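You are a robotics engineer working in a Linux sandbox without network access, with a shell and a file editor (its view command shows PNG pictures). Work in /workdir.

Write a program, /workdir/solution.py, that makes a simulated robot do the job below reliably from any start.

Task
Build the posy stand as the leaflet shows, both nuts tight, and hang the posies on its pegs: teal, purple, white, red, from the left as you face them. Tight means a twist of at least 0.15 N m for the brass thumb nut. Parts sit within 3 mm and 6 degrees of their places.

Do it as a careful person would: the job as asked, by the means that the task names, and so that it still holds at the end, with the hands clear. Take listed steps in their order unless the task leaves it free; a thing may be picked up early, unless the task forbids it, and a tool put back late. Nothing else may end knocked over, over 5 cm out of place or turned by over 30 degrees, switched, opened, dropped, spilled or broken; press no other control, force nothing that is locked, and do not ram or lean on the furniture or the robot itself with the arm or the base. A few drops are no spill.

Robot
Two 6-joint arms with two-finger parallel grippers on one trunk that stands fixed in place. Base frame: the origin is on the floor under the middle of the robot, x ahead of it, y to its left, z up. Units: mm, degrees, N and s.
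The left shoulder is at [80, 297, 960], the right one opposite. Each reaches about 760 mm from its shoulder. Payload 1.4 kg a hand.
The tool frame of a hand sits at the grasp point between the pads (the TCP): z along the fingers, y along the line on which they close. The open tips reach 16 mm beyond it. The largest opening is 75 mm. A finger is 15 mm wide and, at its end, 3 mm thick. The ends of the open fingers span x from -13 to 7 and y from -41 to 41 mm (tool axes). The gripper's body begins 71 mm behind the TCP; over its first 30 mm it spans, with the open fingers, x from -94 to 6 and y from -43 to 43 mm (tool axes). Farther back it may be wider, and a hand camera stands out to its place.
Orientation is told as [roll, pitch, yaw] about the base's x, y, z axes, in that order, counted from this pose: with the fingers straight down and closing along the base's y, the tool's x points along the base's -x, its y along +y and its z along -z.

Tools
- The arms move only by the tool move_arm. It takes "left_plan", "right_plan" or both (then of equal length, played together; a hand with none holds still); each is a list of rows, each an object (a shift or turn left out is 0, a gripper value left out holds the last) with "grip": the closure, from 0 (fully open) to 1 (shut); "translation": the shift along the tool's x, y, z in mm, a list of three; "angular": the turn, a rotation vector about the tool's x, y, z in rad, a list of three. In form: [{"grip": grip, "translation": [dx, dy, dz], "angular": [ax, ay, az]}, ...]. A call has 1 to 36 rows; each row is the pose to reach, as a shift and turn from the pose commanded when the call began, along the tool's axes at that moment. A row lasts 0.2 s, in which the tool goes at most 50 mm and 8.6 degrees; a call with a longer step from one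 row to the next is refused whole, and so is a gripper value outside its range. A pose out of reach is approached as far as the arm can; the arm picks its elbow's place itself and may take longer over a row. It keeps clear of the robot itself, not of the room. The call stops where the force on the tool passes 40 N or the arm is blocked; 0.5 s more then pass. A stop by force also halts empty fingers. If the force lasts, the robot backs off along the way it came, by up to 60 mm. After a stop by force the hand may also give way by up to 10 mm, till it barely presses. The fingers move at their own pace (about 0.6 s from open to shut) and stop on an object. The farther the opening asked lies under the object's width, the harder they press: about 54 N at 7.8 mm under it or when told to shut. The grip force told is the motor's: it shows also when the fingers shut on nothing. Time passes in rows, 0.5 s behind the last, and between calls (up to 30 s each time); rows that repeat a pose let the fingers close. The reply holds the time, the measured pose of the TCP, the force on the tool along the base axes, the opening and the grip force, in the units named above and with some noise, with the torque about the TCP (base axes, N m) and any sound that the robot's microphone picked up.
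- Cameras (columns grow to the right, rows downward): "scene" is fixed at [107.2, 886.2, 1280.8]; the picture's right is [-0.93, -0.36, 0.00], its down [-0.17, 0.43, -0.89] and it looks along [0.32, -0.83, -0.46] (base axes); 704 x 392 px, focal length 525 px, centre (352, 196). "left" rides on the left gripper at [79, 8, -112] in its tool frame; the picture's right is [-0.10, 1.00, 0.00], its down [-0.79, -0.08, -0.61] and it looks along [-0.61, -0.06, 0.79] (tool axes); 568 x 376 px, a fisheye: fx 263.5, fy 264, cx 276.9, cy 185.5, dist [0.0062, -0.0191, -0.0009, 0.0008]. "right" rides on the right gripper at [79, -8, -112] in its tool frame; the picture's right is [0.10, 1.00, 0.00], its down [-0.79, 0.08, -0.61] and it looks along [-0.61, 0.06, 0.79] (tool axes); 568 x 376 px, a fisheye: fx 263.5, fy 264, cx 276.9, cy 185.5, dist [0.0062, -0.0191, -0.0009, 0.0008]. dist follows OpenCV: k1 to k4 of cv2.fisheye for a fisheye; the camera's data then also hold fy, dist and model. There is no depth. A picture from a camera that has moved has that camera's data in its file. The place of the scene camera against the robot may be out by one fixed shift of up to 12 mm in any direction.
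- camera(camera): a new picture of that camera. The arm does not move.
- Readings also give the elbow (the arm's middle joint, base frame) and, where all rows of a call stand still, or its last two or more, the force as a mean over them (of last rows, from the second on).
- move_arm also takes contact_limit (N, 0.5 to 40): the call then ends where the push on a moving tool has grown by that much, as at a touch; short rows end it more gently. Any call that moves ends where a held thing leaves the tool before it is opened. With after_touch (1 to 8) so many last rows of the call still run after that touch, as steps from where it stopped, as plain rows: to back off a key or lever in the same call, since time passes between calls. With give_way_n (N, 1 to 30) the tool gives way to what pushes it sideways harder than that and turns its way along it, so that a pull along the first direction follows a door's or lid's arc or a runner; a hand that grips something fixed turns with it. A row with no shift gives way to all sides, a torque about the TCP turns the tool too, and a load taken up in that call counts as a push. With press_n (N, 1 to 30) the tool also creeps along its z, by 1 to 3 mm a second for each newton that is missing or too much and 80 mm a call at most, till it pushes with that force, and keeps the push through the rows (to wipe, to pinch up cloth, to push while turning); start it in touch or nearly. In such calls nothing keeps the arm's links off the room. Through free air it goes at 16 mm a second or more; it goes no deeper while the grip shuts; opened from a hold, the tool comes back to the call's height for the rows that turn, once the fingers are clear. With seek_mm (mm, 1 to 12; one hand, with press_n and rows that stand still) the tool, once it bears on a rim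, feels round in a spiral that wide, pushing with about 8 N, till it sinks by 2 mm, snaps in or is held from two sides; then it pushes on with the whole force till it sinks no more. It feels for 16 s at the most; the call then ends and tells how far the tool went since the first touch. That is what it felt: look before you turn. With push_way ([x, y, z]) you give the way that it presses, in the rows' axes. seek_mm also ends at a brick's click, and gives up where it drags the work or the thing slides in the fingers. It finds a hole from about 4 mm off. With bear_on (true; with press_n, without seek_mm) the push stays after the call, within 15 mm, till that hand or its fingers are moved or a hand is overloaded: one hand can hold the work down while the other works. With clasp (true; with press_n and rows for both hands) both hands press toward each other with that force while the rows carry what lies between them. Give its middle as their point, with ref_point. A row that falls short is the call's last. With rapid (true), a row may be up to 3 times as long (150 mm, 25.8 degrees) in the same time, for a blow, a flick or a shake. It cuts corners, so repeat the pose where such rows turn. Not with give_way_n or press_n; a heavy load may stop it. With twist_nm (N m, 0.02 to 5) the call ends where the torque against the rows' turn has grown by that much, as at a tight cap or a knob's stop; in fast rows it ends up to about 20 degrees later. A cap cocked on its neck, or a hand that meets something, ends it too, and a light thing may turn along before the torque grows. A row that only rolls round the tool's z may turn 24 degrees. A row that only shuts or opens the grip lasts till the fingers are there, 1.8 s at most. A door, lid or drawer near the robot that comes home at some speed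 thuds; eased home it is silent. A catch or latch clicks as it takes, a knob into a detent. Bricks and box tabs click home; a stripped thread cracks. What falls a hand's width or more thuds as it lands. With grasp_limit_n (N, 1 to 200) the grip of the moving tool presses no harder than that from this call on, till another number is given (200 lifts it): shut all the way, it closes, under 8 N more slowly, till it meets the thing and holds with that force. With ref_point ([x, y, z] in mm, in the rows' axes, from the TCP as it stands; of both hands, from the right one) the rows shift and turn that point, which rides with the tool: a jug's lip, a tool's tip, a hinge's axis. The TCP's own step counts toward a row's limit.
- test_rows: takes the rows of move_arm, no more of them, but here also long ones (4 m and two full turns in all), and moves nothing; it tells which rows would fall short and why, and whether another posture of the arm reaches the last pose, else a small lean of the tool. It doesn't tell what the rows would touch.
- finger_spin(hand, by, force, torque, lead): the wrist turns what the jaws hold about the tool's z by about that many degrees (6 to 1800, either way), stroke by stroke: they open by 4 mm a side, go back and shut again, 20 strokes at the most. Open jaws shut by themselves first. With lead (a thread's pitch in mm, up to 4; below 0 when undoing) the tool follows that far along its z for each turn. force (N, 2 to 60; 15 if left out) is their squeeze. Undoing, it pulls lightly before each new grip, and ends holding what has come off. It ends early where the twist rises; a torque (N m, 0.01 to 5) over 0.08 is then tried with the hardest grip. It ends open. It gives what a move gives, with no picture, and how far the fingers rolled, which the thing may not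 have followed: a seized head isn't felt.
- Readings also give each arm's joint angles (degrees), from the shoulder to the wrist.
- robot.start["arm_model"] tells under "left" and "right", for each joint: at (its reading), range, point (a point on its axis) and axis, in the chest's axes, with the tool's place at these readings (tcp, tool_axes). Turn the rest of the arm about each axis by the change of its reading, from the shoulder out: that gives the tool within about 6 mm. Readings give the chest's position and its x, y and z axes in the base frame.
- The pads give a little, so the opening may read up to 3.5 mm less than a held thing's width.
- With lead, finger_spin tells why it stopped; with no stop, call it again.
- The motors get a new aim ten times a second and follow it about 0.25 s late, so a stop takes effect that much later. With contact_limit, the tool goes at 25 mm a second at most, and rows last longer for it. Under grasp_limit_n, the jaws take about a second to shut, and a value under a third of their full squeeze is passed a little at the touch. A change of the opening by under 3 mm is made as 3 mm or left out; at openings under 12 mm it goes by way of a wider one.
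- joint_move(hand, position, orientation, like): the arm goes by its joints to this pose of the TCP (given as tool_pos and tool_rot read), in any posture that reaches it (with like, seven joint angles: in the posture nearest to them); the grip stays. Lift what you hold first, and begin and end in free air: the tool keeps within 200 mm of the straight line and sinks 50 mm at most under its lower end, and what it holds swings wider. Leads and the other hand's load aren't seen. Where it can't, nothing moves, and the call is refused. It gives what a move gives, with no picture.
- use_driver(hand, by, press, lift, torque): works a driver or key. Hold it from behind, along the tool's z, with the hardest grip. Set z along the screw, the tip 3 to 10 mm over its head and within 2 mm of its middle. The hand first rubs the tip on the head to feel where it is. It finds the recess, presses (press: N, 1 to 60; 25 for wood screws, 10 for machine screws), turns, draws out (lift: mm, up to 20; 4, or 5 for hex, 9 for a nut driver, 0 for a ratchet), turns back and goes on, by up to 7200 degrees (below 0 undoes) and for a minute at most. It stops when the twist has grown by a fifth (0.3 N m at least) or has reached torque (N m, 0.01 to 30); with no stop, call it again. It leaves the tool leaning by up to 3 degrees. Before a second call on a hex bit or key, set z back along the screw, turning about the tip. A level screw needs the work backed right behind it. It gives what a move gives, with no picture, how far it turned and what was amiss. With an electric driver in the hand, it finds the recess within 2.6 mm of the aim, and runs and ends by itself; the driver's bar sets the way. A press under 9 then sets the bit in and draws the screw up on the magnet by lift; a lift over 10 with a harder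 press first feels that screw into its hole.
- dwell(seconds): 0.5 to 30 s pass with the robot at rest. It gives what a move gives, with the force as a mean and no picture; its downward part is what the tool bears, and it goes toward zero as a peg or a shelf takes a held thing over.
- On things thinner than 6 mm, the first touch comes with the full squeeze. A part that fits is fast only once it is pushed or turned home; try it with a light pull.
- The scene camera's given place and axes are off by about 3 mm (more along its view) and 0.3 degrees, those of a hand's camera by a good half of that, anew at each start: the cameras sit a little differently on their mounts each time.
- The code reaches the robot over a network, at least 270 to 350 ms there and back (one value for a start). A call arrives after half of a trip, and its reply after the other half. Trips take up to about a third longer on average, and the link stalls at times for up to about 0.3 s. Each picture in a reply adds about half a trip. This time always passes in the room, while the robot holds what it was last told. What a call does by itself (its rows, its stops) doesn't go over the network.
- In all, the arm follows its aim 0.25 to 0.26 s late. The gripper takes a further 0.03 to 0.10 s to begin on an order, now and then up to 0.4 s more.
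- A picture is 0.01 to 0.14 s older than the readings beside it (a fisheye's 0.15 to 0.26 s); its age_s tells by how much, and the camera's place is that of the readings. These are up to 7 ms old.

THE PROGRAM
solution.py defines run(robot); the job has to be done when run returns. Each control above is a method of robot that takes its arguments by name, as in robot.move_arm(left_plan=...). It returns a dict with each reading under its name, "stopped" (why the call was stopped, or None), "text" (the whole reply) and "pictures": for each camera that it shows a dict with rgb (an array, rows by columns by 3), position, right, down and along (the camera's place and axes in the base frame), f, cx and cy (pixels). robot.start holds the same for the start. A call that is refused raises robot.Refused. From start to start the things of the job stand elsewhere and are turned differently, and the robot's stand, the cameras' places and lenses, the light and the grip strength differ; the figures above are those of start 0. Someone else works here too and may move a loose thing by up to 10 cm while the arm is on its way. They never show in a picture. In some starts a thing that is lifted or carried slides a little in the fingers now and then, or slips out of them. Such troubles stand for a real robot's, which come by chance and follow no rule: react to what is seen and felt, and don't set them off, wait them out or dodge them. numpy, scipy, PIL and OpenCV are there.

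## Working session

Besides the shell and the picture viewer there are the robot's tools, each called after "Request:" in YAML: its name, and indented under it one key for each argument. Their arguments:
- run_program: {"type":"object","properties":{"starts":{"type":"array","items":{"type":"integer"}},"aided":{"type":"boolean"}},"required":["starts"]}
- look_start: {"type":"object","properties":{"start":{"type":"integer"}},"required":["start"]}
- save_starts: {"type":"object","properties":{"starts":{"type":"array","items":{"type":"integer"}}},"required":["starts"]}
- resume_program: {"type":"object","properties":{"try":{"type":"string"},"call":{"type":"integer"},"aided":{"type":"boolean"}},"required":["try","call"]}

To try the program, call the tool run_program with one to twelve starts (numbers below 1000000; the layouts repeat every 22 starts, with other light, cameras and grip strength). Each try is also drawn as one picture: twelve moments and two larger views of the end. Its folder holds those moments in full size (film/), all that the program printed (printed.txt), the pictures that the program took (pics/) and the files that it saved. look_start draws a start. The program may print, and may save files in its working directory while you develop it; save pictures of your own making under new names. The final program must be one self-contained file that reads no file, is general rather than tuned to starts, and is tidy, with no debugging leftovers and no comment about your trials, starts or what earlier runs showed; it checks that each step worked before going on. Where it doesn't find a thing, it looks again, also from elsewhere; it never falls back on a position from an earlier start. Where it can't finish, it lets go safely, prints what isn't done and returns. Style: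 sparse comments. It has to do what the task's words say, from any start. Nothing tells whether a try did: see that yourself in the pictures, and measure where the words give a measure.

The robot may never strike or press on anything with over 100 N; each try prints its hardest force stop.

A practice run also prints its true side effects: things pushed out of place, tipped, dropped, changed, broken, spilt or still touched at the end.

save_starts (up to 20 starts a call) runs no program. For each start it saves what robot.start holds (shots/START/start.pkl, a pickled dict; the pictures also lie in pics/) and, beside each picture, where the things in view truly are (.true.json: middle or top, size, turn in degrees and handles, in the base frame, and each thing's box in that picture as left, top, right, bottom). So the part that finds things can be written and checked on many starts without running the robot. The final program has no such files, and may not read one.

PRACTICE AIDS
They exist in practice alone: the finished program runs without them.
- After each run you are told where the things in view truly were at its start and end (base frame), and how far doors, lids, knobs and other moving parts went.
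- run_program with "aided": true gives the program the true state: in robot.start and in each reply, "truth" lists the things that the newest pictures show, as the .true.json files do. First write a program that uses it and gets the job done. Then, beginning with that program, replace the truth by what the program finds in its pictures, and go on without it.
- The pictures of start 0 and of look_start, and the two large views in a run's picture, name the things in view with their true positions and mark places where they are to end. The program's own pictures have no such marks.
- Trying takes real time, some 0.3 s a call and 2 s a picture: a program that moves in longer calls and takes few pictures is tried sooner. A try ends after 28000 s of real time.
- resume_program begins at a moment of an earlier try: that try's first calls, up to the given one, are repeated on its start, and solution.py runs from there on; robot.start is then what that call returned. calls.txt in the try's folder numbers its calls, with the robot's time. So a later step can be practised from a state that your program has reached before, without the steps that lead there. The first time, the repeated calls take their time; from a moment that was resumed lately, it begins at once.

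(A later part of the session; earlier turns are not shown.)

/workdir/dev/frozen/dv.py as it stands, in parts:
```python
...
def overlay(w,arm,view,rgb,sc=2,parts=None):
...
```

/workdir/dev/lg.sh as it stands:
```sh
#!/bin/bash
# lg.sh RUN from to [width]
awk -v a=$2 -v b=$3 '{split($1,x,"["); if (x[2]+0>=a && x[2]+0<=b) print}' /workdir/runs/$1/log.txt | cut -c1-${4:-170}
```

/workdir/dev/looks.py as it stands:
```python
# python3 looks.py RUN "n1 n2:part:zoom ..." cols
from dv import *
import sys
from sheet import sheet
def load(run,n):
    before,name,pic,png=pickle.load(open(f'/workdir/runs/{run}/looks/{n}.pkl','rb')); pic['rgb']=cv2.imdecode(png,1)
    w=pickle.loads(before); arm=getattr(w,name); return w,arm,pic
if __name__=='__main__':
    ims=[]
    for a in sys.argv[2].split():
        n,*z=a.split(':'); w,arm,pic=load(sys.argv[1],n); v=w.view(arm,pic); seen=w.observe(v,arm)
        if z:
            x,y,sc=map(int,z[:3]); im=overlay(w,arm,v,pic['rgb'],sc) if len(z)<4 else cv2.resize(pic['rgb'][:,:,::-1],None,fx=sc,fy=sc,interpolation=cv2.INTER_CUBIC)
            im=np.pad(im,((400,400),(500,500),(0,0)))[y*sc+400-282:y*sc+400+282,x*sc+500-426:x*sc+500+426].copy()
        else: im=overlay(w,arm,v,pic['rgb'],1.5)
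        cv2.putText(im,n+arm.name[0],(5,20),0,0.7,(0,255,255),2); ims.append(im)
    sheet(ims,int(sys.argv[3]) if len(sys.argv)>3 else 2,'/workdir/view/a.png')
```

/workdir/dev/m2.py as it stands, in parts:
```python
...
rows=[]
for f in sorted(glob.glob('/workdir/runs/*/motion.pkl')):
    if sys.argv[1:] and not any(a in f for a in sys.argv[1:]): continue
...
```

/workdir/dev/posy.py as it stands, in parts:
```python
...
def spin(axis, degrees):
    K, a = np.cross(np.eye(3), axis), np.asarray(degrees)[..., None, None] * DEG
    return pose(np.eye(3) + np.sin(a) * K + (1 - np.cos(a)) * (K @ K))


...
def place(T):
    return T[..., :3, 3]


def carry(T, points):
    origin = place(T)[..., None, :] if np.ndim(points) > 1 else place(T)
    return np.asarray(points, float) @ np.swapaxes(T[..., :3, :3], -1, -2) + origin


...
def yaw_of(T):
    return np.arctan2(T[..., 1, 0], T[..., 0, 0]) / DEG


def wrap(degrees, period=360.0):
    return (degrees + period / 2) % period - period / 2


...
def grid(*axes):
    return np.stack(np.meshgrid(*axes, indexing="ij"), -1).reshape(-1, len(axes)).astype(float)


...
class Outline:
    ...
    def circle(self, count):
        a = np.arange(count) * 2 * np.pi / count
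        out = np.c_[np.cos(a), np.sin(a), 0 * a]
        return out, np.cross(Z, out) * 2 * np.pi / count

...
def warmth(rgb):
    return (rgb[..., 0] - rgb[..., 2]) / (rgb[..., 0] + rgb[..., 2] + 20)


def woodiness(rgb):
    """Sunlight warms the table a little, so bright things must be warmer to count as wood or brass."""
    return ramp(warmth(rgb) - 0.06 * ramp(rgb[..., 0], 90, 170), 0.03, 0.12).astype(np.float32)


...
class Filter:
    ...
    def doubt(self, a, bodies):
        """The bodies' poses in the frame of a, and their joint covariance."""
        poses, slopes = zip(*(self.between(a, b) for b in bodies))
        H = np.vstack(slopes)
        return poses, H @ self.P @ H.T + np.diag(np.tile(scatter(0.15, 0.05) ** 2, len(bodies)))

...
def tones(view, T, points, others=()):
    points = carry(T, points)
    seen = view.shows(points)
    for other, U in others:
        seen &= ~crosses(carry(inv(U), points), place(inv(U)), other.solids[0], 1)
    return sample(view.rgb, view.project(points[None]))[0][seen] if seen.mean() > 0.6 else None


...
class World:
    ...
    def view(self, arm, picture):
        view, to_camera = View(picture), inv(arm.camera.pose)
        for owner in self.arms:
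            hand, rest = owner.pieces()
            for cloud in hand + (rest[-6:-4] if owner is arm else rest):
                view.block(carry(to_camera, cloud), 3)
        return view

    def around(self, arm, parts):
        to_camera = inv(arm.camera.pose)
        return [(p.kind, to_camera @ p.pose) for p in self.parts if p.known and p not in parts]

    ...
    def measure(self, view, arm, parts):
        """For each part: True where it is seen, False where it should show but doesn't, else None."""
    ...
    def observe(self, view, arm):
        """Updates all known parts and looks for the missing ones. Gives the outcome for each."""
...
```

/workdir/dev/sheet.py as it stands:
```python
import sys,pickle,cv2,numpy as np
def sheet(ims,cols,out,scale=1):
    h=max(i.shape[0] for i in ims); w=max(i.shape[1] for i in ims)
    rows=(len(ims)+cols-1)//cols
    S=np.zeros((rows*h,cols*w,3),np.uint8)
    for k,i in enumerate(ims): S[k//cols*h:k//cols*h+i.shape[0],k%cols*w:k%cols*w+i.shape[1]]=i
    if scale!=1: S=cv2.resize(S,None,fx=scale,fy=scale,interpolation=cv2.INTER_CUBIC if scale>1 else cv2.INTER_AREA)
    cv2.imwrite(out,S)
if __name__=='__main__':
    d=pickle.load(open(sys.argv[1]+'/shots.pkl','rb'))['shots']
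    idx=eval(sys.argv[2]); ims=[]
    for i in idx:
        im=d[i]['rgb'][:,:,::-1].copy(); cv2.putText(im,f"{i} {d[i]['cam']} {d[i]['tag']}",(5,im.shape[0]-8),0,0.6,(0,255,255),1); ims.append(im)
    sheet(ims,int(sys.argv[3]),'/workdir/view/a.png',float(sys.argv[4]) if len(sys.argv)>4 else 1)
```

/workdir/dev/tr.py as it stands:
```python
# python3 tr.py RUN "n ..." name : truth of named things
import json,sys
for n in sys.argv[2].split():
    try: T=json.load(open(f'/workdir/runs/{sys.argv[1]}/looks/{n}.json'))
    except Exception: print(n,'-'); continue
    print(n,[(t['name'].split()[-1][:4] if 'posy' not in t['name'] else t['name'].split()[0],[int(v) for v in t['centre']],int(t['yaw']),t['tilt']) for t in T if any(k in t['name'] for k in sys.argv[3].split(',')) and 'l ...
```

```bash
cd /workdir/dev; export OMP_NUM_THREADS=1 OPENBLAS_NUM_THREADS=1; cat dv.py; cat > s1.py <<'E'
from dv import *
import sys,glob
n,job,_=pickle.load(open(f'/workdir/runs/{sys.argv[1]}.pkl','rb'))
for p in job.world.parts: print(p.name,p.known,p.parent and p.parent.name,carry(p.pose,p.kind.middle).round(1),round(yaw_of(p.pose),1))
print(job.ground)
E
python3 s1.py 035_start221/state_242; ./lg.sh 035_start221 0 34 200 | grep look
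```

```text
from posy import *
import pickle,json,glob
np.set_printoptions(precision=2,suppress=True,linewidth=190)
def true_pose(t):
    n=t['name'];c=np.array(t['centre']);y=t['yaw']
    if 'stand base' in n: return 'base',pose(p=c-[0,0,13])@spin(Z,y)
    if 'square post' in n: return 'post',pose(p=c)@spin(Z,y+90)@shift(-114.5)
    if 'peg rail' in n: return 'rail',pose(p=c-[0,0,11])@spin(Z,y)@shift(0,17)
    if 'thumb' in n: return 'nut',pose(p=c-[0,0,7])
    if n.endswith(' posy'): return n.split()[0],pose(p=c)@spin(Z,y+90)
    return None,None
def truths(things): return [(k,T) for k,T in map(true_pose,things) if k]
def errors(w,tr):
    out=[]
    for p in w.parts:
        c=[T for k,T in tr if k==p.name]
        if not p.known: out.append((p.name,None)); continue
        if not c: out.append((p.name,'?')); continue
        P=p.pose; T=min(c,key=lambda T:norm(place(T-P)))
        out.append((p.name,np.r_[place(P-T)[:2],0 if p.kind is NUT else wrap(yaw_of(P)-yaw_of(T))]))
    return out
def overlay(w,arm,view,rgb,sc=2,parts=None):
    im=cv2.resize(rgb[:,:,::-1].copy(),None,fx=sc,fy=sc,interpolation=cv2.INTER_CUBIC)
    m=cv2.resize((view.free<9e3).astype(np.uint8),None,fx=sc,fy=sc,interpolation=cv2.INTER_NEAREST)
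    cv2.drawContours(im,cv2.findContours(m,cv2.RETR_LIST,cv2.CHAIN_APPROX_NONE)[0],-1,(255,128,0),1)
    for p in parts or w.parts:
        if not p.known: continue
        e=trace(view,p.kind,inv(arm.camera.pose)@p.pose,w.around(arm,[p]))
        if e is None: continue
        off,q=view.edges(e.uv,e.normal,e.sort,2)
        for uv,o,k in zip(e.uv,off,q):
            cv2.circle(im,tuple(np.int32(((uv+.5)*sc-.5)*16)),20,(0,255,0) if abs(o)<1 and k>0.3 else (0,0,255),-1,cv2.LINE_AA,4)
    return im
Kind.__reduce__=lambda s:s.name.upper()
base True None [433.2  38.1 753.1] -85.2
rail True base [433.8  38.3 952. ] -85.1
post True base [444.6 -96.3 853.6] 21.2
post True base [422.3 172.3 853.5] -27.4
teal True None [ 430.1 -349.3  748.7] 4.9
purple True None [ 252.1 -369.4  749.7] -10.0
white True None [ 248.4 -273.7  749.8] 4.0
red True None [ 470.4 -273.1  749.5] 7.9
nut True None [ 254.8 -128.5  747. ] 2.3
nut True None [ 348.7 -388.3  746.9] 2.2
[[ 185.   -424.27]
 [ 582.88  347.99]]
[8 16] look left rail+ post+ post+ white+ nut+ nut+ 7.4s
[10 26] look left rail+0.91/0.81 post+0.97/0.86 post+0.84/0.78 white+0.83/0.81 nut+0.91/0.87 nut+0.64/0.77 2.0s
[12 33] look left rail+1.00/1.00 post+0.65/0.44 post+0.75/0.68 base+ 1.6s
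[14 42] look left base+1.00/1.00 rail+0.93/0.81 post+0.94/0.68 nut+0.98/0.97 0.9s
[16 49] look left base+0.90/0.76 rail+0.74/0.61 post+0.96/0.85 post+0.92/0.65 white!0.60/0.61 nut!0.48/0.67 1.0s
[18 56] look left rail+0.90/0.76 post+0.95/0.69 post+0.94/0.69 white+0.64/0.66 nut+0.95/0.93 nut+0.72/0.84 purple+ 0.9s
[21 66] look right base+0.88/0.70 rail+0.92/0.77 post+0.88/0.83 post+0.96/0.91 red+ 1.1s
[23 70] look right base+0.83/0.66 rail+0.81/0.72 post+0.92/0.86 post+0.92/0.83 red+0.88/0.83 1.0s
[25 76] look right base+0.79/0.55 rail+0.98/0.84 post+0.95/0.92 post+0.89/0.85 purple+1.00/1.00 white+0.98/0.95 red+0.78/0.76 nut+0.67/0.59 teal+ 0.8s
[27 84] look right base+0.92/0.79 rail+0.85/0.68 post+0.94/0.92 nut+0.73/0.71 0.2s
[29 90] look right base+0.86/0.63 rail+0.92/0.83 post+0.90/0.82 post+0.86/0.81 red+0.80/0.73 0.3s
[31 96] look right base+0.84/0.63 rail+0.80/0.68 post+0.96/0.90 teal+0.86/0.74 purple+1.00/1.00 white+0.84/0.66 red+0.90/0.89 nut!0.40/0.37 nut!0.57/0.44 0.3s
```

```bash
cd /workdir/dev; export OMP_NUM_THREADS=1 OPENBLAS_NUM_THREADS=1; cat > c1.py <<'E'
from looks import *
import re
CORE={'post':grid(np.arange(30,190,6),(-5,5),(-5,5)),'rail':grid(np.arange(-120,121,8),(-5,5),(6,16)),'base':grid(np.arange(-110,111,20),(-20,0,20),(20,)),
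 'nut':carry(spin(Z,np.arange(0,360,20)),np.array([[7,0,9.],[6,0,12]])).reshape(-1,3),'posy':grid(np.arange(12,37,2),(-2,2),(0,))}
out=[]
rng=np.random.default_rng(0)
for run in sorted(glob.glob('/workdir/runs/029_*')+glob.glob('/workdir/runs/035_*')):
    run=run.split('/')[-1]
    if run in('035_start229',): continue
    ns=sorted(int(re.findall(r'(\d+)\.pkl',f)[0]) for f in glob.glob(f'/workdir/runs/{run}/looks/*.pkl'))
    ns=[n for n in ns if n>10]
    for n in ns[:12]+list(rng.choice(ns[12:],min(14,len(ns)-12),replace=False)) if len(ns)>14 else ns:
        try: w,arm,pic=load(run,n)
        except Exception as e: continue
        for a in w.arms:
            if not hasattr(a,'backlash'): a.backlash=a.state.add(a.BACKLASH)
        v=w.view(arm,pic); known=[p for p in w.parts if p.known]
        seen=w.measure(v,arm,known)
        for p in known:
            if seen[p] and p.edge.match>0.85 and p.edge.share>0.7:
                rgb=tones(v,p.edge.pose,CORE[p.kind.name],w.around(arm,[p]))
                if rgb is None: continue
                m=np.median(rgb,0); out.append((run,n,p.kind.name,p.parent is None,*m,np.mean(woodiness(rgb)),norm(place(p.edge.pose))))
pickle.dump(out,open('/tmp/c1.pkl','wb'))
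E
time python3 c1.py; cat > c2.py <<'E'
import pickle,numpy as np,cv2
out=pickle.load(open('/tmp/c1.pkl','rb'))
im=np.full((800,1600,3),255,np.uint8); COL={'post':(0,160,0),'rail':(0,0,255),'base':(0,140,255),'nut':(255,0,0),'posy':(200,0,200)}
for run,n,k,lying,r,g,b,wd,d in out:
    r,g,b=r+5,g+5,b+5
    cv2.circle(im,(int((g/r-0.4)*1200),int(800-b/r*800)),2,COL[k],-1)
    cv2.circle(im,(800+int((g/r-0.4)*1200),int(800-r*2.6)),2,COL[k],-1)
for x in np.arange(0.4,1.01,0.1):
    for o in (0,800): cv2.putText(im,f'{x:.1f}',(o+int((x-0.4)*1200),790),0,0.5,(0,0,0))
for y in np.arange(0.2,1.01,0.2): cv2.putText(im,f'{y:.1f}',(0,int(800-y*800)+5),0,0.5,(0,0,0))
cv2.imwrite('/workdir/view/a.png',im)
for k in COL:
    a=np.array([o[4:] for o in out if o[2]==k]); print(k,len(a),'g/r',np.percentile((a[:,1]+5)/(a[:,0]+5),[0,1,5,50,95,99,100]).round(2),'wood',np.percentile(a[:,3],[0,1,5,50]).round(2))
E
python3 c2.py
```

```text
post 172 g/r [0.55 0.62 0.67 0.81 0.91 0.96 1.07] wood [0.2  0.39 0.72 1.  ]
rail 105 g/r [0.66 0.66 0.69 0.77 0.89 0.96 0.98] wood [0.01 0.07 0.29 1.  ]
base 77 g/r [0.64 0.65 0.66 0.77 0.83 0.85 0.89] wood [0.2  0.52 0.96 1.  ]
nut 218 g/r [0.72 0.73 0.78 0.86 1.04 1.08 1.1 ] wood [0.27 0.31 0.55 1.  ]
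posy 322 g/r [0.7  0.73 0.75 0.85 0.9  0.97 1.02] wood [0.36 0.73 0.84 1.  ]
real	1m54.563s
user	1m53.138s
sys	0m2.780s
```

View /workdir/view/a.png

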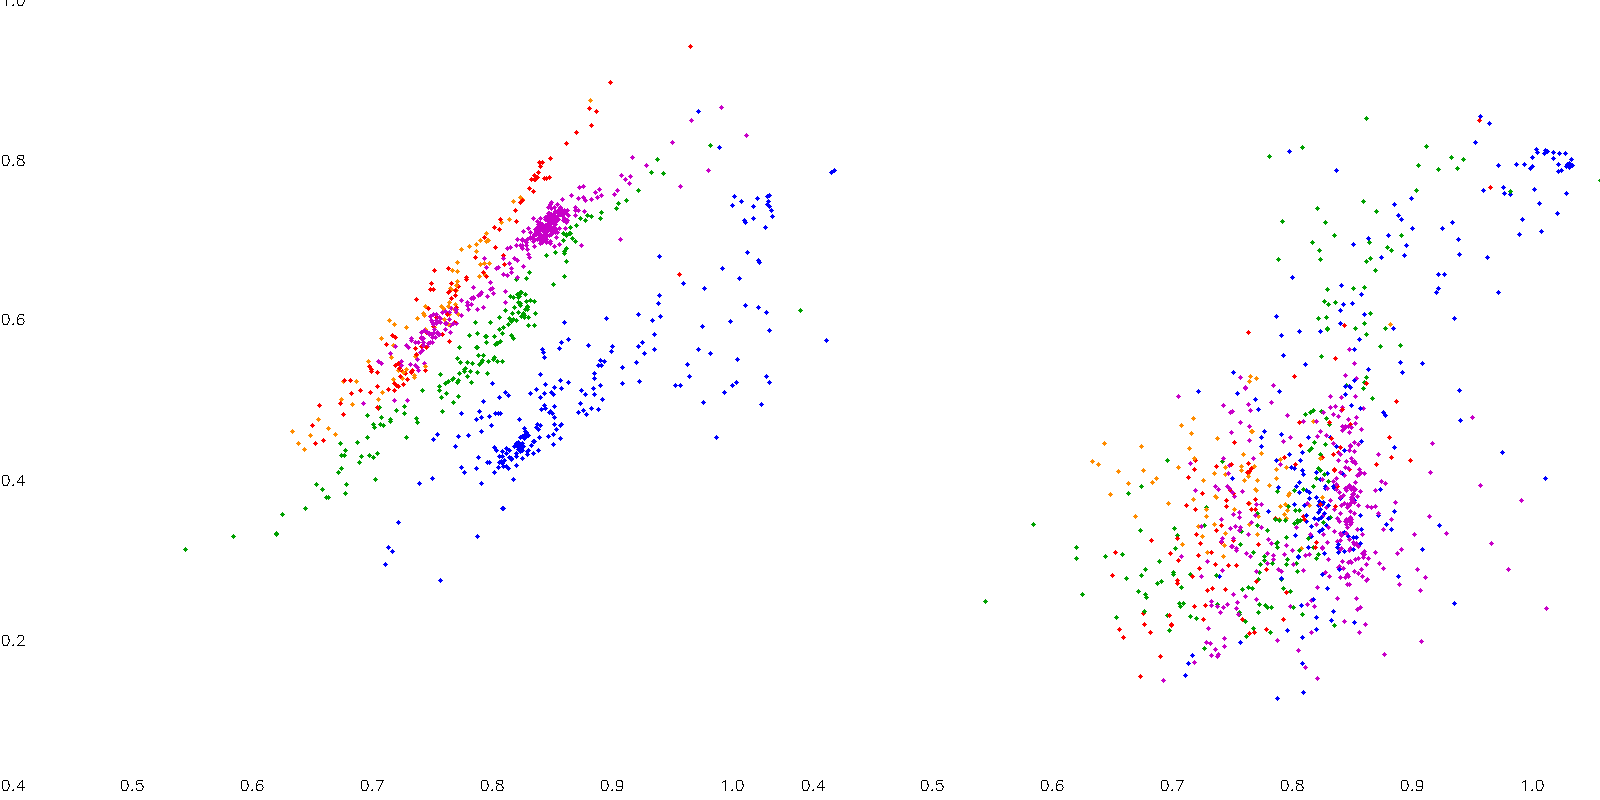

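```bash
cd /workdir/dev; export OMP_NUM_THREADS=1 OPENBLAS_NUM_THREADS=1; python3 - <<'E'
import pickle,numpy as np
out=pickle.load(open('/tmp/c1.pkl','rb'))
for k in ('post','rail','base','nut','posy'):
    a=np.array([o[4:] for o in out if o[2]==k and o[3]]); h=(a[:,0]-a[:,1])/(a[:,0]-a[:,2]); print(k,len(a),np.percentile(h,[0,1,5,25,50,75,95,99,100]).round(2))
E
for a in "035_start220 79 110" "035_start224 85 120" "035_start233 214 250" "035_start234 172 272" "035_start237 32 48"; do set -- $a; echo == $1; for n in $(./lg.sh $1 $2 $3 | grep -A0 'look' | awk '{print substr($1,2)}'); do python3 tr.py $1 $n post; done | awk '{k=$0; sub(/^[0-9]+ /,"",k); if(k!=p) print; p=k}'; ./lg.sh $1 $2 $3 | grep -A3 '> confirm' | grep -E 'look|SETB'| cut -c1-140; done
```

```text
post 159 [-0.17  0.14  0.33  0.42  0.45  0.49  0.55  0.58  0.65]
rail 89 [0.1  0.38 0.55 0.58 0.63 0.67 0.73 0.81 0.89]
base 77 [0.54 0.54 0.55 0.58 0.62 0.64 0.68 0.73 0.85]
nut 174 [-0.45 -0.27 -0.16  0.08  0.27  0.3   0.38  0.4   0.41]
posy 288 [-0.13  0.13  0.37  0.49  0.52  0.55  0.59  0.61  0.63]
== 035_start220
79 [('post', [540, -32, 860], -112, 0), ('post', [567, 411, 751], -85, 90)]
- -
83 [('post', [540, -32, 860], -112, 0), ('post', [510, 448, 751], -85, 90)]
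- -
85 [('post', [540, -32, 860], -112, 0), ('post', [510, 448, 751], -85, 90)]
- -
90 [('post', [540, -32, 860], -112, 0), ('post', [510, 448, 751], -85, 90)]
- -
95 [('post', [540, -32, 860], -112, 0), ('post', [510, 448, 751], -85, 90)]
- -
98 [('post', [540, -32, 860], -112, 0), ('post', [510, 448, 751], -85, 90)]
- -
101 [('post', [540, -32, 860], -112, 0), ('post', [510, 448, 751], -85, 90)]
- -
104 [('post', [540, -32, 860], -112, 0), ('post', [510, 448, 751], -85, 90)]
- -
107 [('post', [540, -32, 860], -112, 0), ('post', [510, 448, 751], -85, 90)]
- -
110 [('post', [540, -32, 860], -112, 0), ('post', [510, 448, 751], -85, 90)]
[83 236] look left base!0.75/0.44 post!0.00/0.00 0.3s
[85 239] look left base!0.74/0.46 post!0.00/0.00 0.3s
[110 318] look left base+0.70/0.37 post+0.96/0.81 0.3s
== 035_start224
85 [('post', [581, -137, 860], -80, 0), ('post', [545, 306, 751], -97, 90)]
- -
88 [('post', [581, -137, 860], -80, 0), ('post', [545, 306, 751], -97, 90)]
- -
90 [('post', [581, -137, 860], -80, 0), ('post', [545, 306, 751], -97, 90)]
- -
94 [('post', [581, -137, 860], -80, 0), ('post', [545, 306, 751], -97, 90)]
- -
98 [('post', [581, -137, 860], -80, 0), ('post', [545, 306, 751], -97, 90)]
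- -
101 [('post', [581, -137, 860], -80, 0), ('post', [545, 306, 751], -97, 90)]
- -
104 [('post', [581, -137, 860], -80, 0), ('post', [545, 306, 751], -97, 90)]
- -
107 [('post', [581, -137, 860], -80, 0), ('post', [545, 306, 751], -97, 90)]
- -
110 [('post', [581, -137, 860], -80, 0), ('post', [545, 306, 751], -97, 90)]
- -
113 [('post', [581, -137, 860], -80, 0), ('post', [545, 306, 751], -97, 90)]
- -
116 [('post', [581, -137, 860], -80, 0), ('post', [545, 306, 751], -97, 90)]
- -
119 [('post', [581, -137, 860], -80, 0), ('post', [545, 306, 751], -97, 90)]
[88 245] look left base!0.57/0.31 post!0.50/0.36 0.2s
[90 248] look left base+0.61/0.40 rail+0.91/0.76 post!0.55/0.42 post+0.94/0.93 0.4s
== 035_start233
214 [('post', [626, 296, 884], -109, 1), ('post', [537, 32, 860], -107, 0)]
- -
218 [('post', [488, 252, 792], 162, 90), ('post', [537, 32, 860], -107, 0)]
- -
226 [('post', [491, 250, 751], 162, 90), ('post', [537, 32, 860], -107, 0)]
- -
229 [('post', [471, 300, 751], 162, 90), ('post', [537, 32, 860], -107, 0)]
- -
231 [('post', [471, 300, 751], 162, 90), ('post', [537, 32, 860], -107, 0)]
- -
236 [('post', [471, 300, 751], 162, 90), ('post', [537, 32, 860], -107, 0)]
- -
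241 [('post', [471, 300, 751], 162, 90), ('post', [537, 32, 860], -107, 0)]
- -
244 [('post', [471, 300, 751], 162, 90), ('post', [537, 32, 860], -107, 0)]
- -
247 [('post', [471, 300, 751], 162, 90), ('post', [537, 32, 860], -107, 0)]
- -
250 [('post', [471, 300, 751], 162, 90), ('post', [537, 32, 860], -107, 0)]
[229 550] look left base+0.97/0.89 rail+1.00/1.00 post!0.12/0.03 nut+0.97/0.94 0.4s
[231 553] look left base+1.00/1.00 rail+0.99/0.98 post!0.34/0.14 nut+0.95/0.91 0.4s
[250 620] look left base+0.84/0.52 rail+1.00/1.00 post+0.92/0.51 nut+0.95/0.91 0.3s
== 035_start234
172 [('post', [576, -76, 860], -166, 0), ('post', [552, 358, 751], -76, 90)]
- -
175 [('post', [576, -76, 860], -166, 0), ('post', [552, 358, 751], -76, 90)]
- -
177 [('post', [576, -76, 860], -166, 0), ('post', [552, 358, 751], -76, 90)]
- -
182 [('post', [576, -76, 860], -166, 0), ('post', [552, 358, 751], -76, 90)]
- -
186 [('post', [576, -76, 860], -166, 0), ('post', [552, 358, 751], -76, 90)]
- -
189 [('post', [576, -76, 860], -166, 0), ('post', [552, 358, 751], -76, 90)]
- -
192 [('post', [576, -76, 860], -166, 0), ('post', [552, 358, 751], -76, 90)]
- -
195 [('post', [576, -76, 860], -166, 0), ('post', [552, 358, 751], -76, 90)]
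- -
198 [('post', [576, -76, 860], -166, 0), ('post', [552, 358, 751], -76, 90)]
- -
201 [('post', [576, -76, 860], -166, 0), ('post', [552, 358, 751], -76, 90)]
- -
204 [('post', [576, -76, 860], -166, 0), ('post', [552, 358, 751], -76, 90)]
- -
207 [('post', [576, -76, 860], -166, 0), ('post', [552, 358, 751], -76, 90)]
- -
210 [('post', [576, -76, 860], -166, 0), ('post', [552, 358, 751], -76, 90)]
- -
213 [('post', [576, -76, 860], -166, 0), ('post', [552, 358, 751], -76, 90)]
- -
215 [('post', [576, -76, 860], -166, 0), ('post', [552, 358, 751], -76, 90)]
- -
219 [('post', [576, -76, 860], -166, 0), ('post', [552, 358, 751], -76, 90)]
- -
222 [('post', [576, -76, 860], -166, 0), ('post', [552, 358, 751], -76, 90)]
- -
224 [('post', [576, -76, 860], -166, 0), ('post', [552, 358, 751], -76, 90)]
- -
228 [('post', [576, -76, 860], -166, 0), ('post', [552, 358, 751], -76, 90)]
- -
233 [('post', [576, -76, 860], -166, 0), ('post', [552, 358, 751], -76, 90)]
- -
236 [('post', [576, -76, 860], -166, 0), ('post', [552, 358, 751], -76, 90)]
- -
239 [('post', [576, -76, 860], -166, 0), ('post', [552, 358, 751], -76, 90)]
- -
242 [('post', [576, -76, 860], -166, 0), ('post', [552, 358, 751], -76, 90)]
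- -
245 [('post', [576, -76, 860], -166, 0), ('post', [552, 358, 751], -76, 90)]
- -
248 [('post', [576, -76, 860], -166, 0), ('post', [552, 358, 751], -76, 90)]
- -
250 [('post', [576, -76, 860], -166, 0), ('post', [552, 358, 751], -76, 90)]
- -
254 [('post', [576, -76, 860], -166, 0), ('post', [552, 358, 751], -76, 90)]
- -
258 [('post', [576, -76, 860], -166, 0), ('post', [552, 358, 751], -76, 90)]
- -
261 [('post', [576, -76, 860], -166, 0), ('post', [552, 358, 751], -76, 90)]
- -
264 [('post', [576, -76, 860], -166, 0), ('post', [552, 358, 751], -76, 90)]
- -
267 [('post', [576, -76, 860], -166, 0), ('post', [552, 358, 751], -76, 90)]
- -
270 [('post', [576, -76, 860], -166, 0), ('post', [552, 358, 751], -76, 90)]
[175 397] look left post!0.61/0.44 0.2s
[177 400] look left base+0.87/0.70 post!0.49/0.30 0.3s
[213 503] look left post!0.58/0.41 0.3s
[215 506] look left base+0.84/0.70 post!0.52/0.35 0.3s
[222 529] look left post!0.55/0.43 0.2s
[224 532] look left base+0.85/0.72 post!0.56/0.42 0.4s
[248 614] look left base+0.88/0.75 post!0.61/0.48 0.4s
[250 616] look left base+0.92/0.83 post!0.55/0.46 0.3s
== 035_start237
35 [('post', [539, 314, 751], -87, 90), ('post', [620, 362, 751], -98, 90)]
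- -
37 [('post', [539, 314, 751], -87, 90), ('post', [620, 362, 751], -98, 90)]
- -
40 [('post', [539, 314, 751], -87, 90), ('post', [620, 362, 751], -98, 90)]
- -
43 [('post', [539, 314, 751], -87, 90), ('post', [620, 362, 751], -98, 90)]
- -
46 [('post', [539, 314, 751], -87, 90), ('post', [620, 362, 751], -98, 90)]
[35 112] look left base!0.65/0.27 rail+0.91/0.76 post!0.00/0.00 post+0.97/0.89 0.6s
[37 115] look left base+0.71/0.39 rail+0.87/0.63 post!0.00/0.00 post+0.99/0.95 0.4s
```

```bash
cd /workdir/dev; export OMP_NUM_THREADS=1 OPENBLAS_NUM_THREADS=1; cat > lk.py <<'E'
# python3 lk.py "RUN/n[:x:y:zoom[:raw]] ..." cols [scale]
from looks import *
ims=[]; s0=float(sys.argv[3]) if len(sys.argv)>3 else 1.5
for a in sys.argv[1].split():
    rn,*z=a.split(':'); run,n=rn.split('/'); run=[r.split('/')[-1] for r in glob.glob('/workdir/runs/*'+run)][-1]
    w,arm,pic=load(run,n); v=w.view(arm,pic); seen=w.observe(v,arm)
    W,Hh=int(568*s0),int(376*s0)
    if len(z)>1:
        x,y,sc=map(int,z[:3]); im=overlay(w,arm,v,pic['rgb'],sc) if len(z)<4 else cv2.resize(pic['rgb'][:,:,::-1],None,fx=sc,fy=sc,interpolation=cv2.INTER_CUBIC)
        im=np.pad(im,((500,500),(500,500),(0,0)))[y*sc+500-Hh//2:y*sc+500-Hh//2+Hh,x*sc+500-W//2:x*sc+500-W//2+W].copy()
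    elif z: im=cv2.resize(np.uint8(np.clip({'r':pic['rgb'],'b':v.rgb,'w':np.dstack([v.wood*255]*3)}[z[0]],0,255))[:,:,::-1],(W,Hh),interpolation=cv2.INTER_CUBIC)
    else: im=overlay(w,arm,v,pic['rgb'],s0)
    cv2.putText(im,rn+arm.name[0],(5,20),0,0.6,(0,255,255),2); ims.append(im)
sheet(ims,int(sys.argv[2]),'/workdir/view/a.png')
E
python3 lk.py "224/88 224/90 234/175 234/177 234/175:w 234/177:w" 2 1.3
```

```text
(no output)
```

View /workdir/view/a.png

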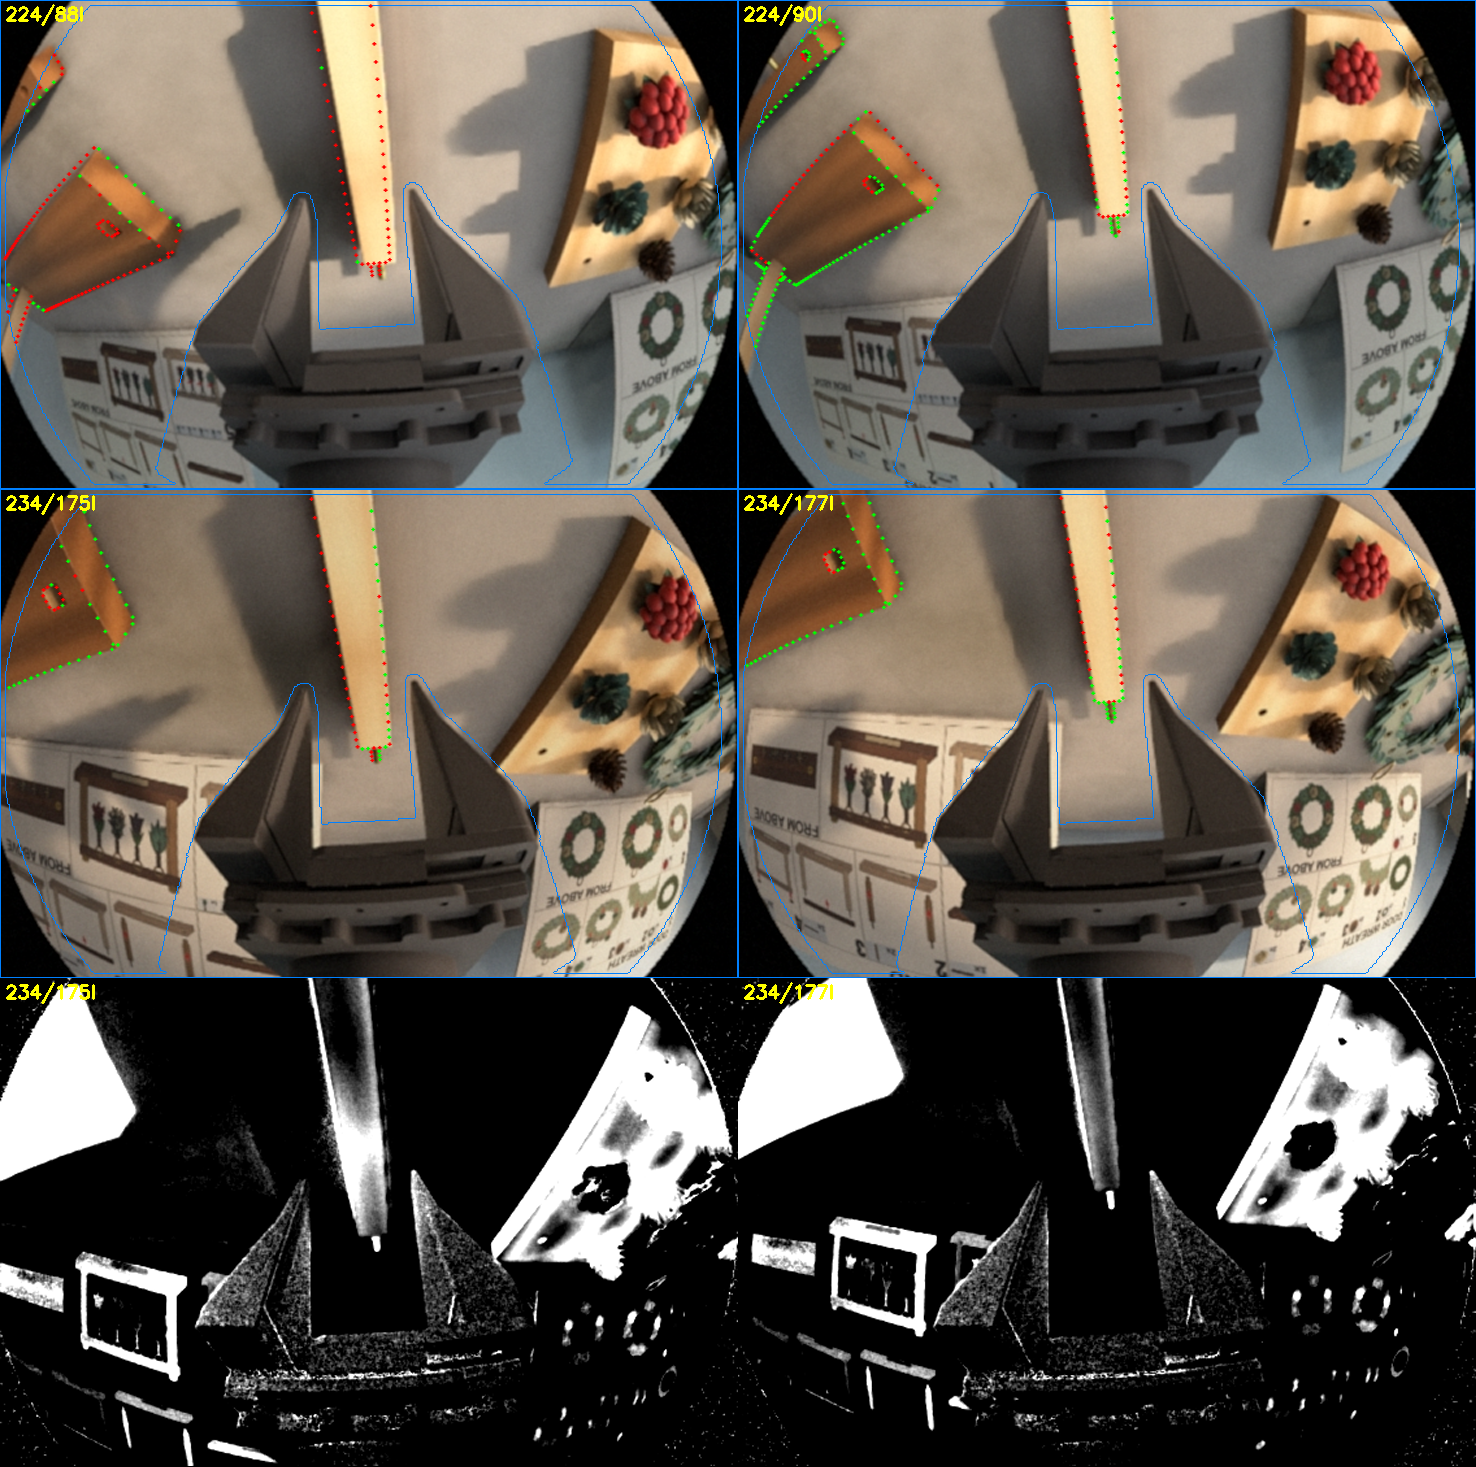

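```bash
cd /workdir/dev; export OMP_NUM_THREADS=1 OPENBLAS_NUM_THREADS=1; python3 - <<'E'
from looks import *
for run,n,row,cols in (('035_start234',175,60,range(240,300,3)),('035_start224',88,60,range(240,305,3))):
    w,arm,pic=load(run,n); v=w.view(arm,pic)
    print(run)
    for c in cols: print(c,pic['rgb'][row,c],v.rgb[row,c].round(),warmth(v.rgb[row,c]).round(2))
E
```

```text
035_start234
240 [68 58 53] [59. 57. 61.] -0.01
243 [59 49 43] [52. 48. 49.] 0.02
246 [54 43 38] [47. 42. 43.] 0.04
249 [66 47 31] [61. 51. 39.] 0.19
252 [205 174 125] [180. 172. 143.] 0.11
255 [224 190 138] [198. 190. 159.] 0.1
258 [221 190 137] [195. 190. 158.] 0.1
261 [221 190 140] [195. 190. 161.] 0.09
264 [220 192 140] [195. 192. 162.] 0.09
267 [218 192 140] [194. 192. 162.] 0.08
270 [220 193 143] [195. 193. 165.] 0.08
273 [221 194 141] [196. 194. 164.] 0.08
276 [219 190 135] [195. 190. 157.] 0.1
279 [223 190 137] [197. 190. 158.] 0.11
282 [220 185 128] [195. 185. 148.] 0.13
285 [220 182 125] [195. 181. 144.] 0.14
288 [217 187 131] [193. 187. 152.] 0.11
291 [180 161 124] [160. 161. 143.] 0.05
294 [142 121  99] [126. 121. 114.] 0.05
297 [147 125 103] [130. 124. 119.] 0.04
035_start224
240 [83 78 77] [81. 78. 79.] 0.01
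243 [80 76 74] [78. 75. 76.] 0.01
246 [76 69 67] [74. 68. 68.] 0.03
249 [67 57 54] [66. 57. 55.] 0.07
252 [70 54 40] [72. 57. 44.] 0.2
255 [236 212 161] [226. 207. 162.] 0.16
258 [254 236 177] [249. 235. 177.] 0.16
261 [254 237 179] [249. 237. 174.] 0.17
264 [255 241 183] [250. 240. 165.] 0.19
267 [255 242 185] [249. 240. 165.] 0.2
270 [255 243 184] [249. 241. 161.] 0.21
273 [254 242 186] [249. 241. 163.] 0.2
276 [253 240 183] [248. 239. 168.] 0.18
279 [252 238 179] [247. 238. 171.] 0.17
282 [255 238 177] [249. 236. 173.] 0.17
285 [255 233 173] [250. 232. 178.] 0.16
288 [255 229 165] [249. 227. 169.] 0.18
291 [255 227 162] [250. 226. 167.] 0.19
294 [255 237 189] [248. 233. 185.] 0.14
297 [180 154 126] [178. 155. 132.] 0.14
300 [184 159 136] [179. 158. 140.] 0.12
303 [188 165 141] [184. 164. 145.] 0.11
```

```bash
cd /workdir/dev; export OMP_NUM_THREADS=1 OPENBLAS_NUM_THREADS=1; cat > ins.py <<'E'
# python3 ins.py RUN from to : per look, estimate of the held part's tip against its target, and the truth
from looks import *
import re
run=[r.split('/')[-1] for r in glob.glob('/workdir/runs/*'+sys.argv[1])][-1]; a,b=int(sys.argv[2]),int(sys.argv[3])
ns=sorted(int(re.findall(r'(\d+)\.pkl',f)[0]) for f in glob.glob(f'/workdir/runs/{run}/looks/*.pkl'))
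for n in [n for n in ns if a<=n<=b]:
    w,arm,pic=load(run,n); v=w.view(arm,pic); seen=w.observe(v,arm)
    h=[x for x in w.arms if x.held]
    if not h: continue
    p=h[0].held; L,C=w.state.doubt(w.base,[p]); L=L[0]
    s=f"{n}{arm.name[0]} "+' '.join(f"{q.name}{'+' if r else '!'}{q.edge.match:.2f}" for q,r in seen.items() if r is not None and q in (p,w.base,*w.posts))
    if p.kind is POST:
        t=place(L); s+=f" | tip {(t-[np.sign(t[0])*SPAN,0,BASE_TOP]).round(1)} sd {np.sqrt(np.diag(C))[:3].round(1)} lean {(L[:2,0]/DEG).round(1)} turn {wrap(np.arctan2(L[1,1],L[0,1])/DEG,90):.1f}"
    if p.kind is RAIL:
        for q in w.posts:
            t=carry(inv(p.pose)@q.pose,STUD_TIP*X); s+=f" | {(np.array([np.sign(t[0])*SPAN,0,0])-t).round(1)}"
        s+=f" roll {L[2,1]/DEG:.1f}"
    try:
        T=json.load(open(f'/workdir/runs/{run}/looks/{n}.json'))
        s+=' || '+' '.join(f"{[int(c) for c in t['centre']]}{int(t['yaw'])}/{t['tilt']}" for t in T if 'stand base' in t['name'] or (p.name in t['name'] and t['centre'][2]>870))
    except Exception: pass
    print(s)
E
python3 ins.py 233 111 160
```

```text
123l base+0.64 post+0.91 | tip [ -29.4 -286.9   25.8] sd [0.6 0.5 1. ] lean [-21.4  53.1] turn 21.9 || [579, 160, 753]-108/0
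138l post+0.89 post+0.84 | tip [-1.8  0.  38.1] sd [0.8 1.2 2.5] lean [-0.   0.8] turn 0.7 || [579, 160, 753]-108/0 [622, 290, 917]-107/1
141l base+0.92 post+0.84 post+0.91 | tip [-0.3 -0.3  4. ] sd [0.5 1.  1.9] lean [ 0.1 -0.3] turn 0.2 || [579, 160, 753]-108/0 [620, 288, 883]-108/1
143l base+0.96 post+0.81 post+0.91 | tip [-0.1  5.   1.1] sd [0.5 0.5 2. ] lean [ 0.4 -1.1] turn -0.2 || [579, 160, 753]-108/0 [623, 287, 880]-108/2
145l base+0.92 post+0.85 post+0.86 | tip [1.9 0.4 5. ] sd [0.5 0.9 1.8] lean [-0.1 -0. ] turn 0.0 || [579, 160, 753]-108/0 [621, 287, 884]-108/1
147l base+1.00 post+0.84 post+0.82 | tip [-0.9  0.5  5.1] sd [0.4 0.9 1.6] lean [ 0.1 -0.2] turn 0.2 || [579, 160, 753]-108/0 [622, 290, 884]-108/1
149l base+0.93 post+0.80 post!0.72 | tip [-0.7  4.3  1.4] sd [0.5 0.6 2. ] lean [ 0.4 -1.3] turn -0.2 || [579, 160, 753]-108/0 [623, 289, 880]-109/2
151l base+0.92 post+0.80 post+0.86 | tip [1.3 0.6 5.5] sd [0.5 0.9 1.8] lean [-0.1 -0.3] turn 0.1 || [579, 160, 753]-108/0 [622, 289, 884]-108/1
153l base+0.92 post+0.83 post+0.83 | tip [0.9 0.1 5.2] sd [0.4 0.9 1.6] lean [-0.1 -0. ] turn 0.1 || [579, 160, 753]-108/0 [622, 290, 884]-108/1
155l base+0.96 post+0.83 post+0.79 | tip [ 0.7  4.8 -2.3] sd [0.5 0.8 2.2] lean [ 0.4 -1. ] turn -0.3 || [579, 160, 753]-108/0 [624, 288, 880]-109/2
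157l base+0.96 post+0.79 post+0.84 | tip [2.4 0.6 3.9] sd [0.5 1.  1.9] lean [-0.1  0.1] turn -0.1 || [579, 160, 753]-108/0 [622, 289, 886]-109/1
159l base+0.96 post+0.74 post+0.82 | tip [-1.8  0.7  4.9] sd [0.5 0.9 1.7] lean [ 0.1 -0.3] turn 0.2 || [579, 160, 753]-108/0 [623, 293, 887]-108/1
```

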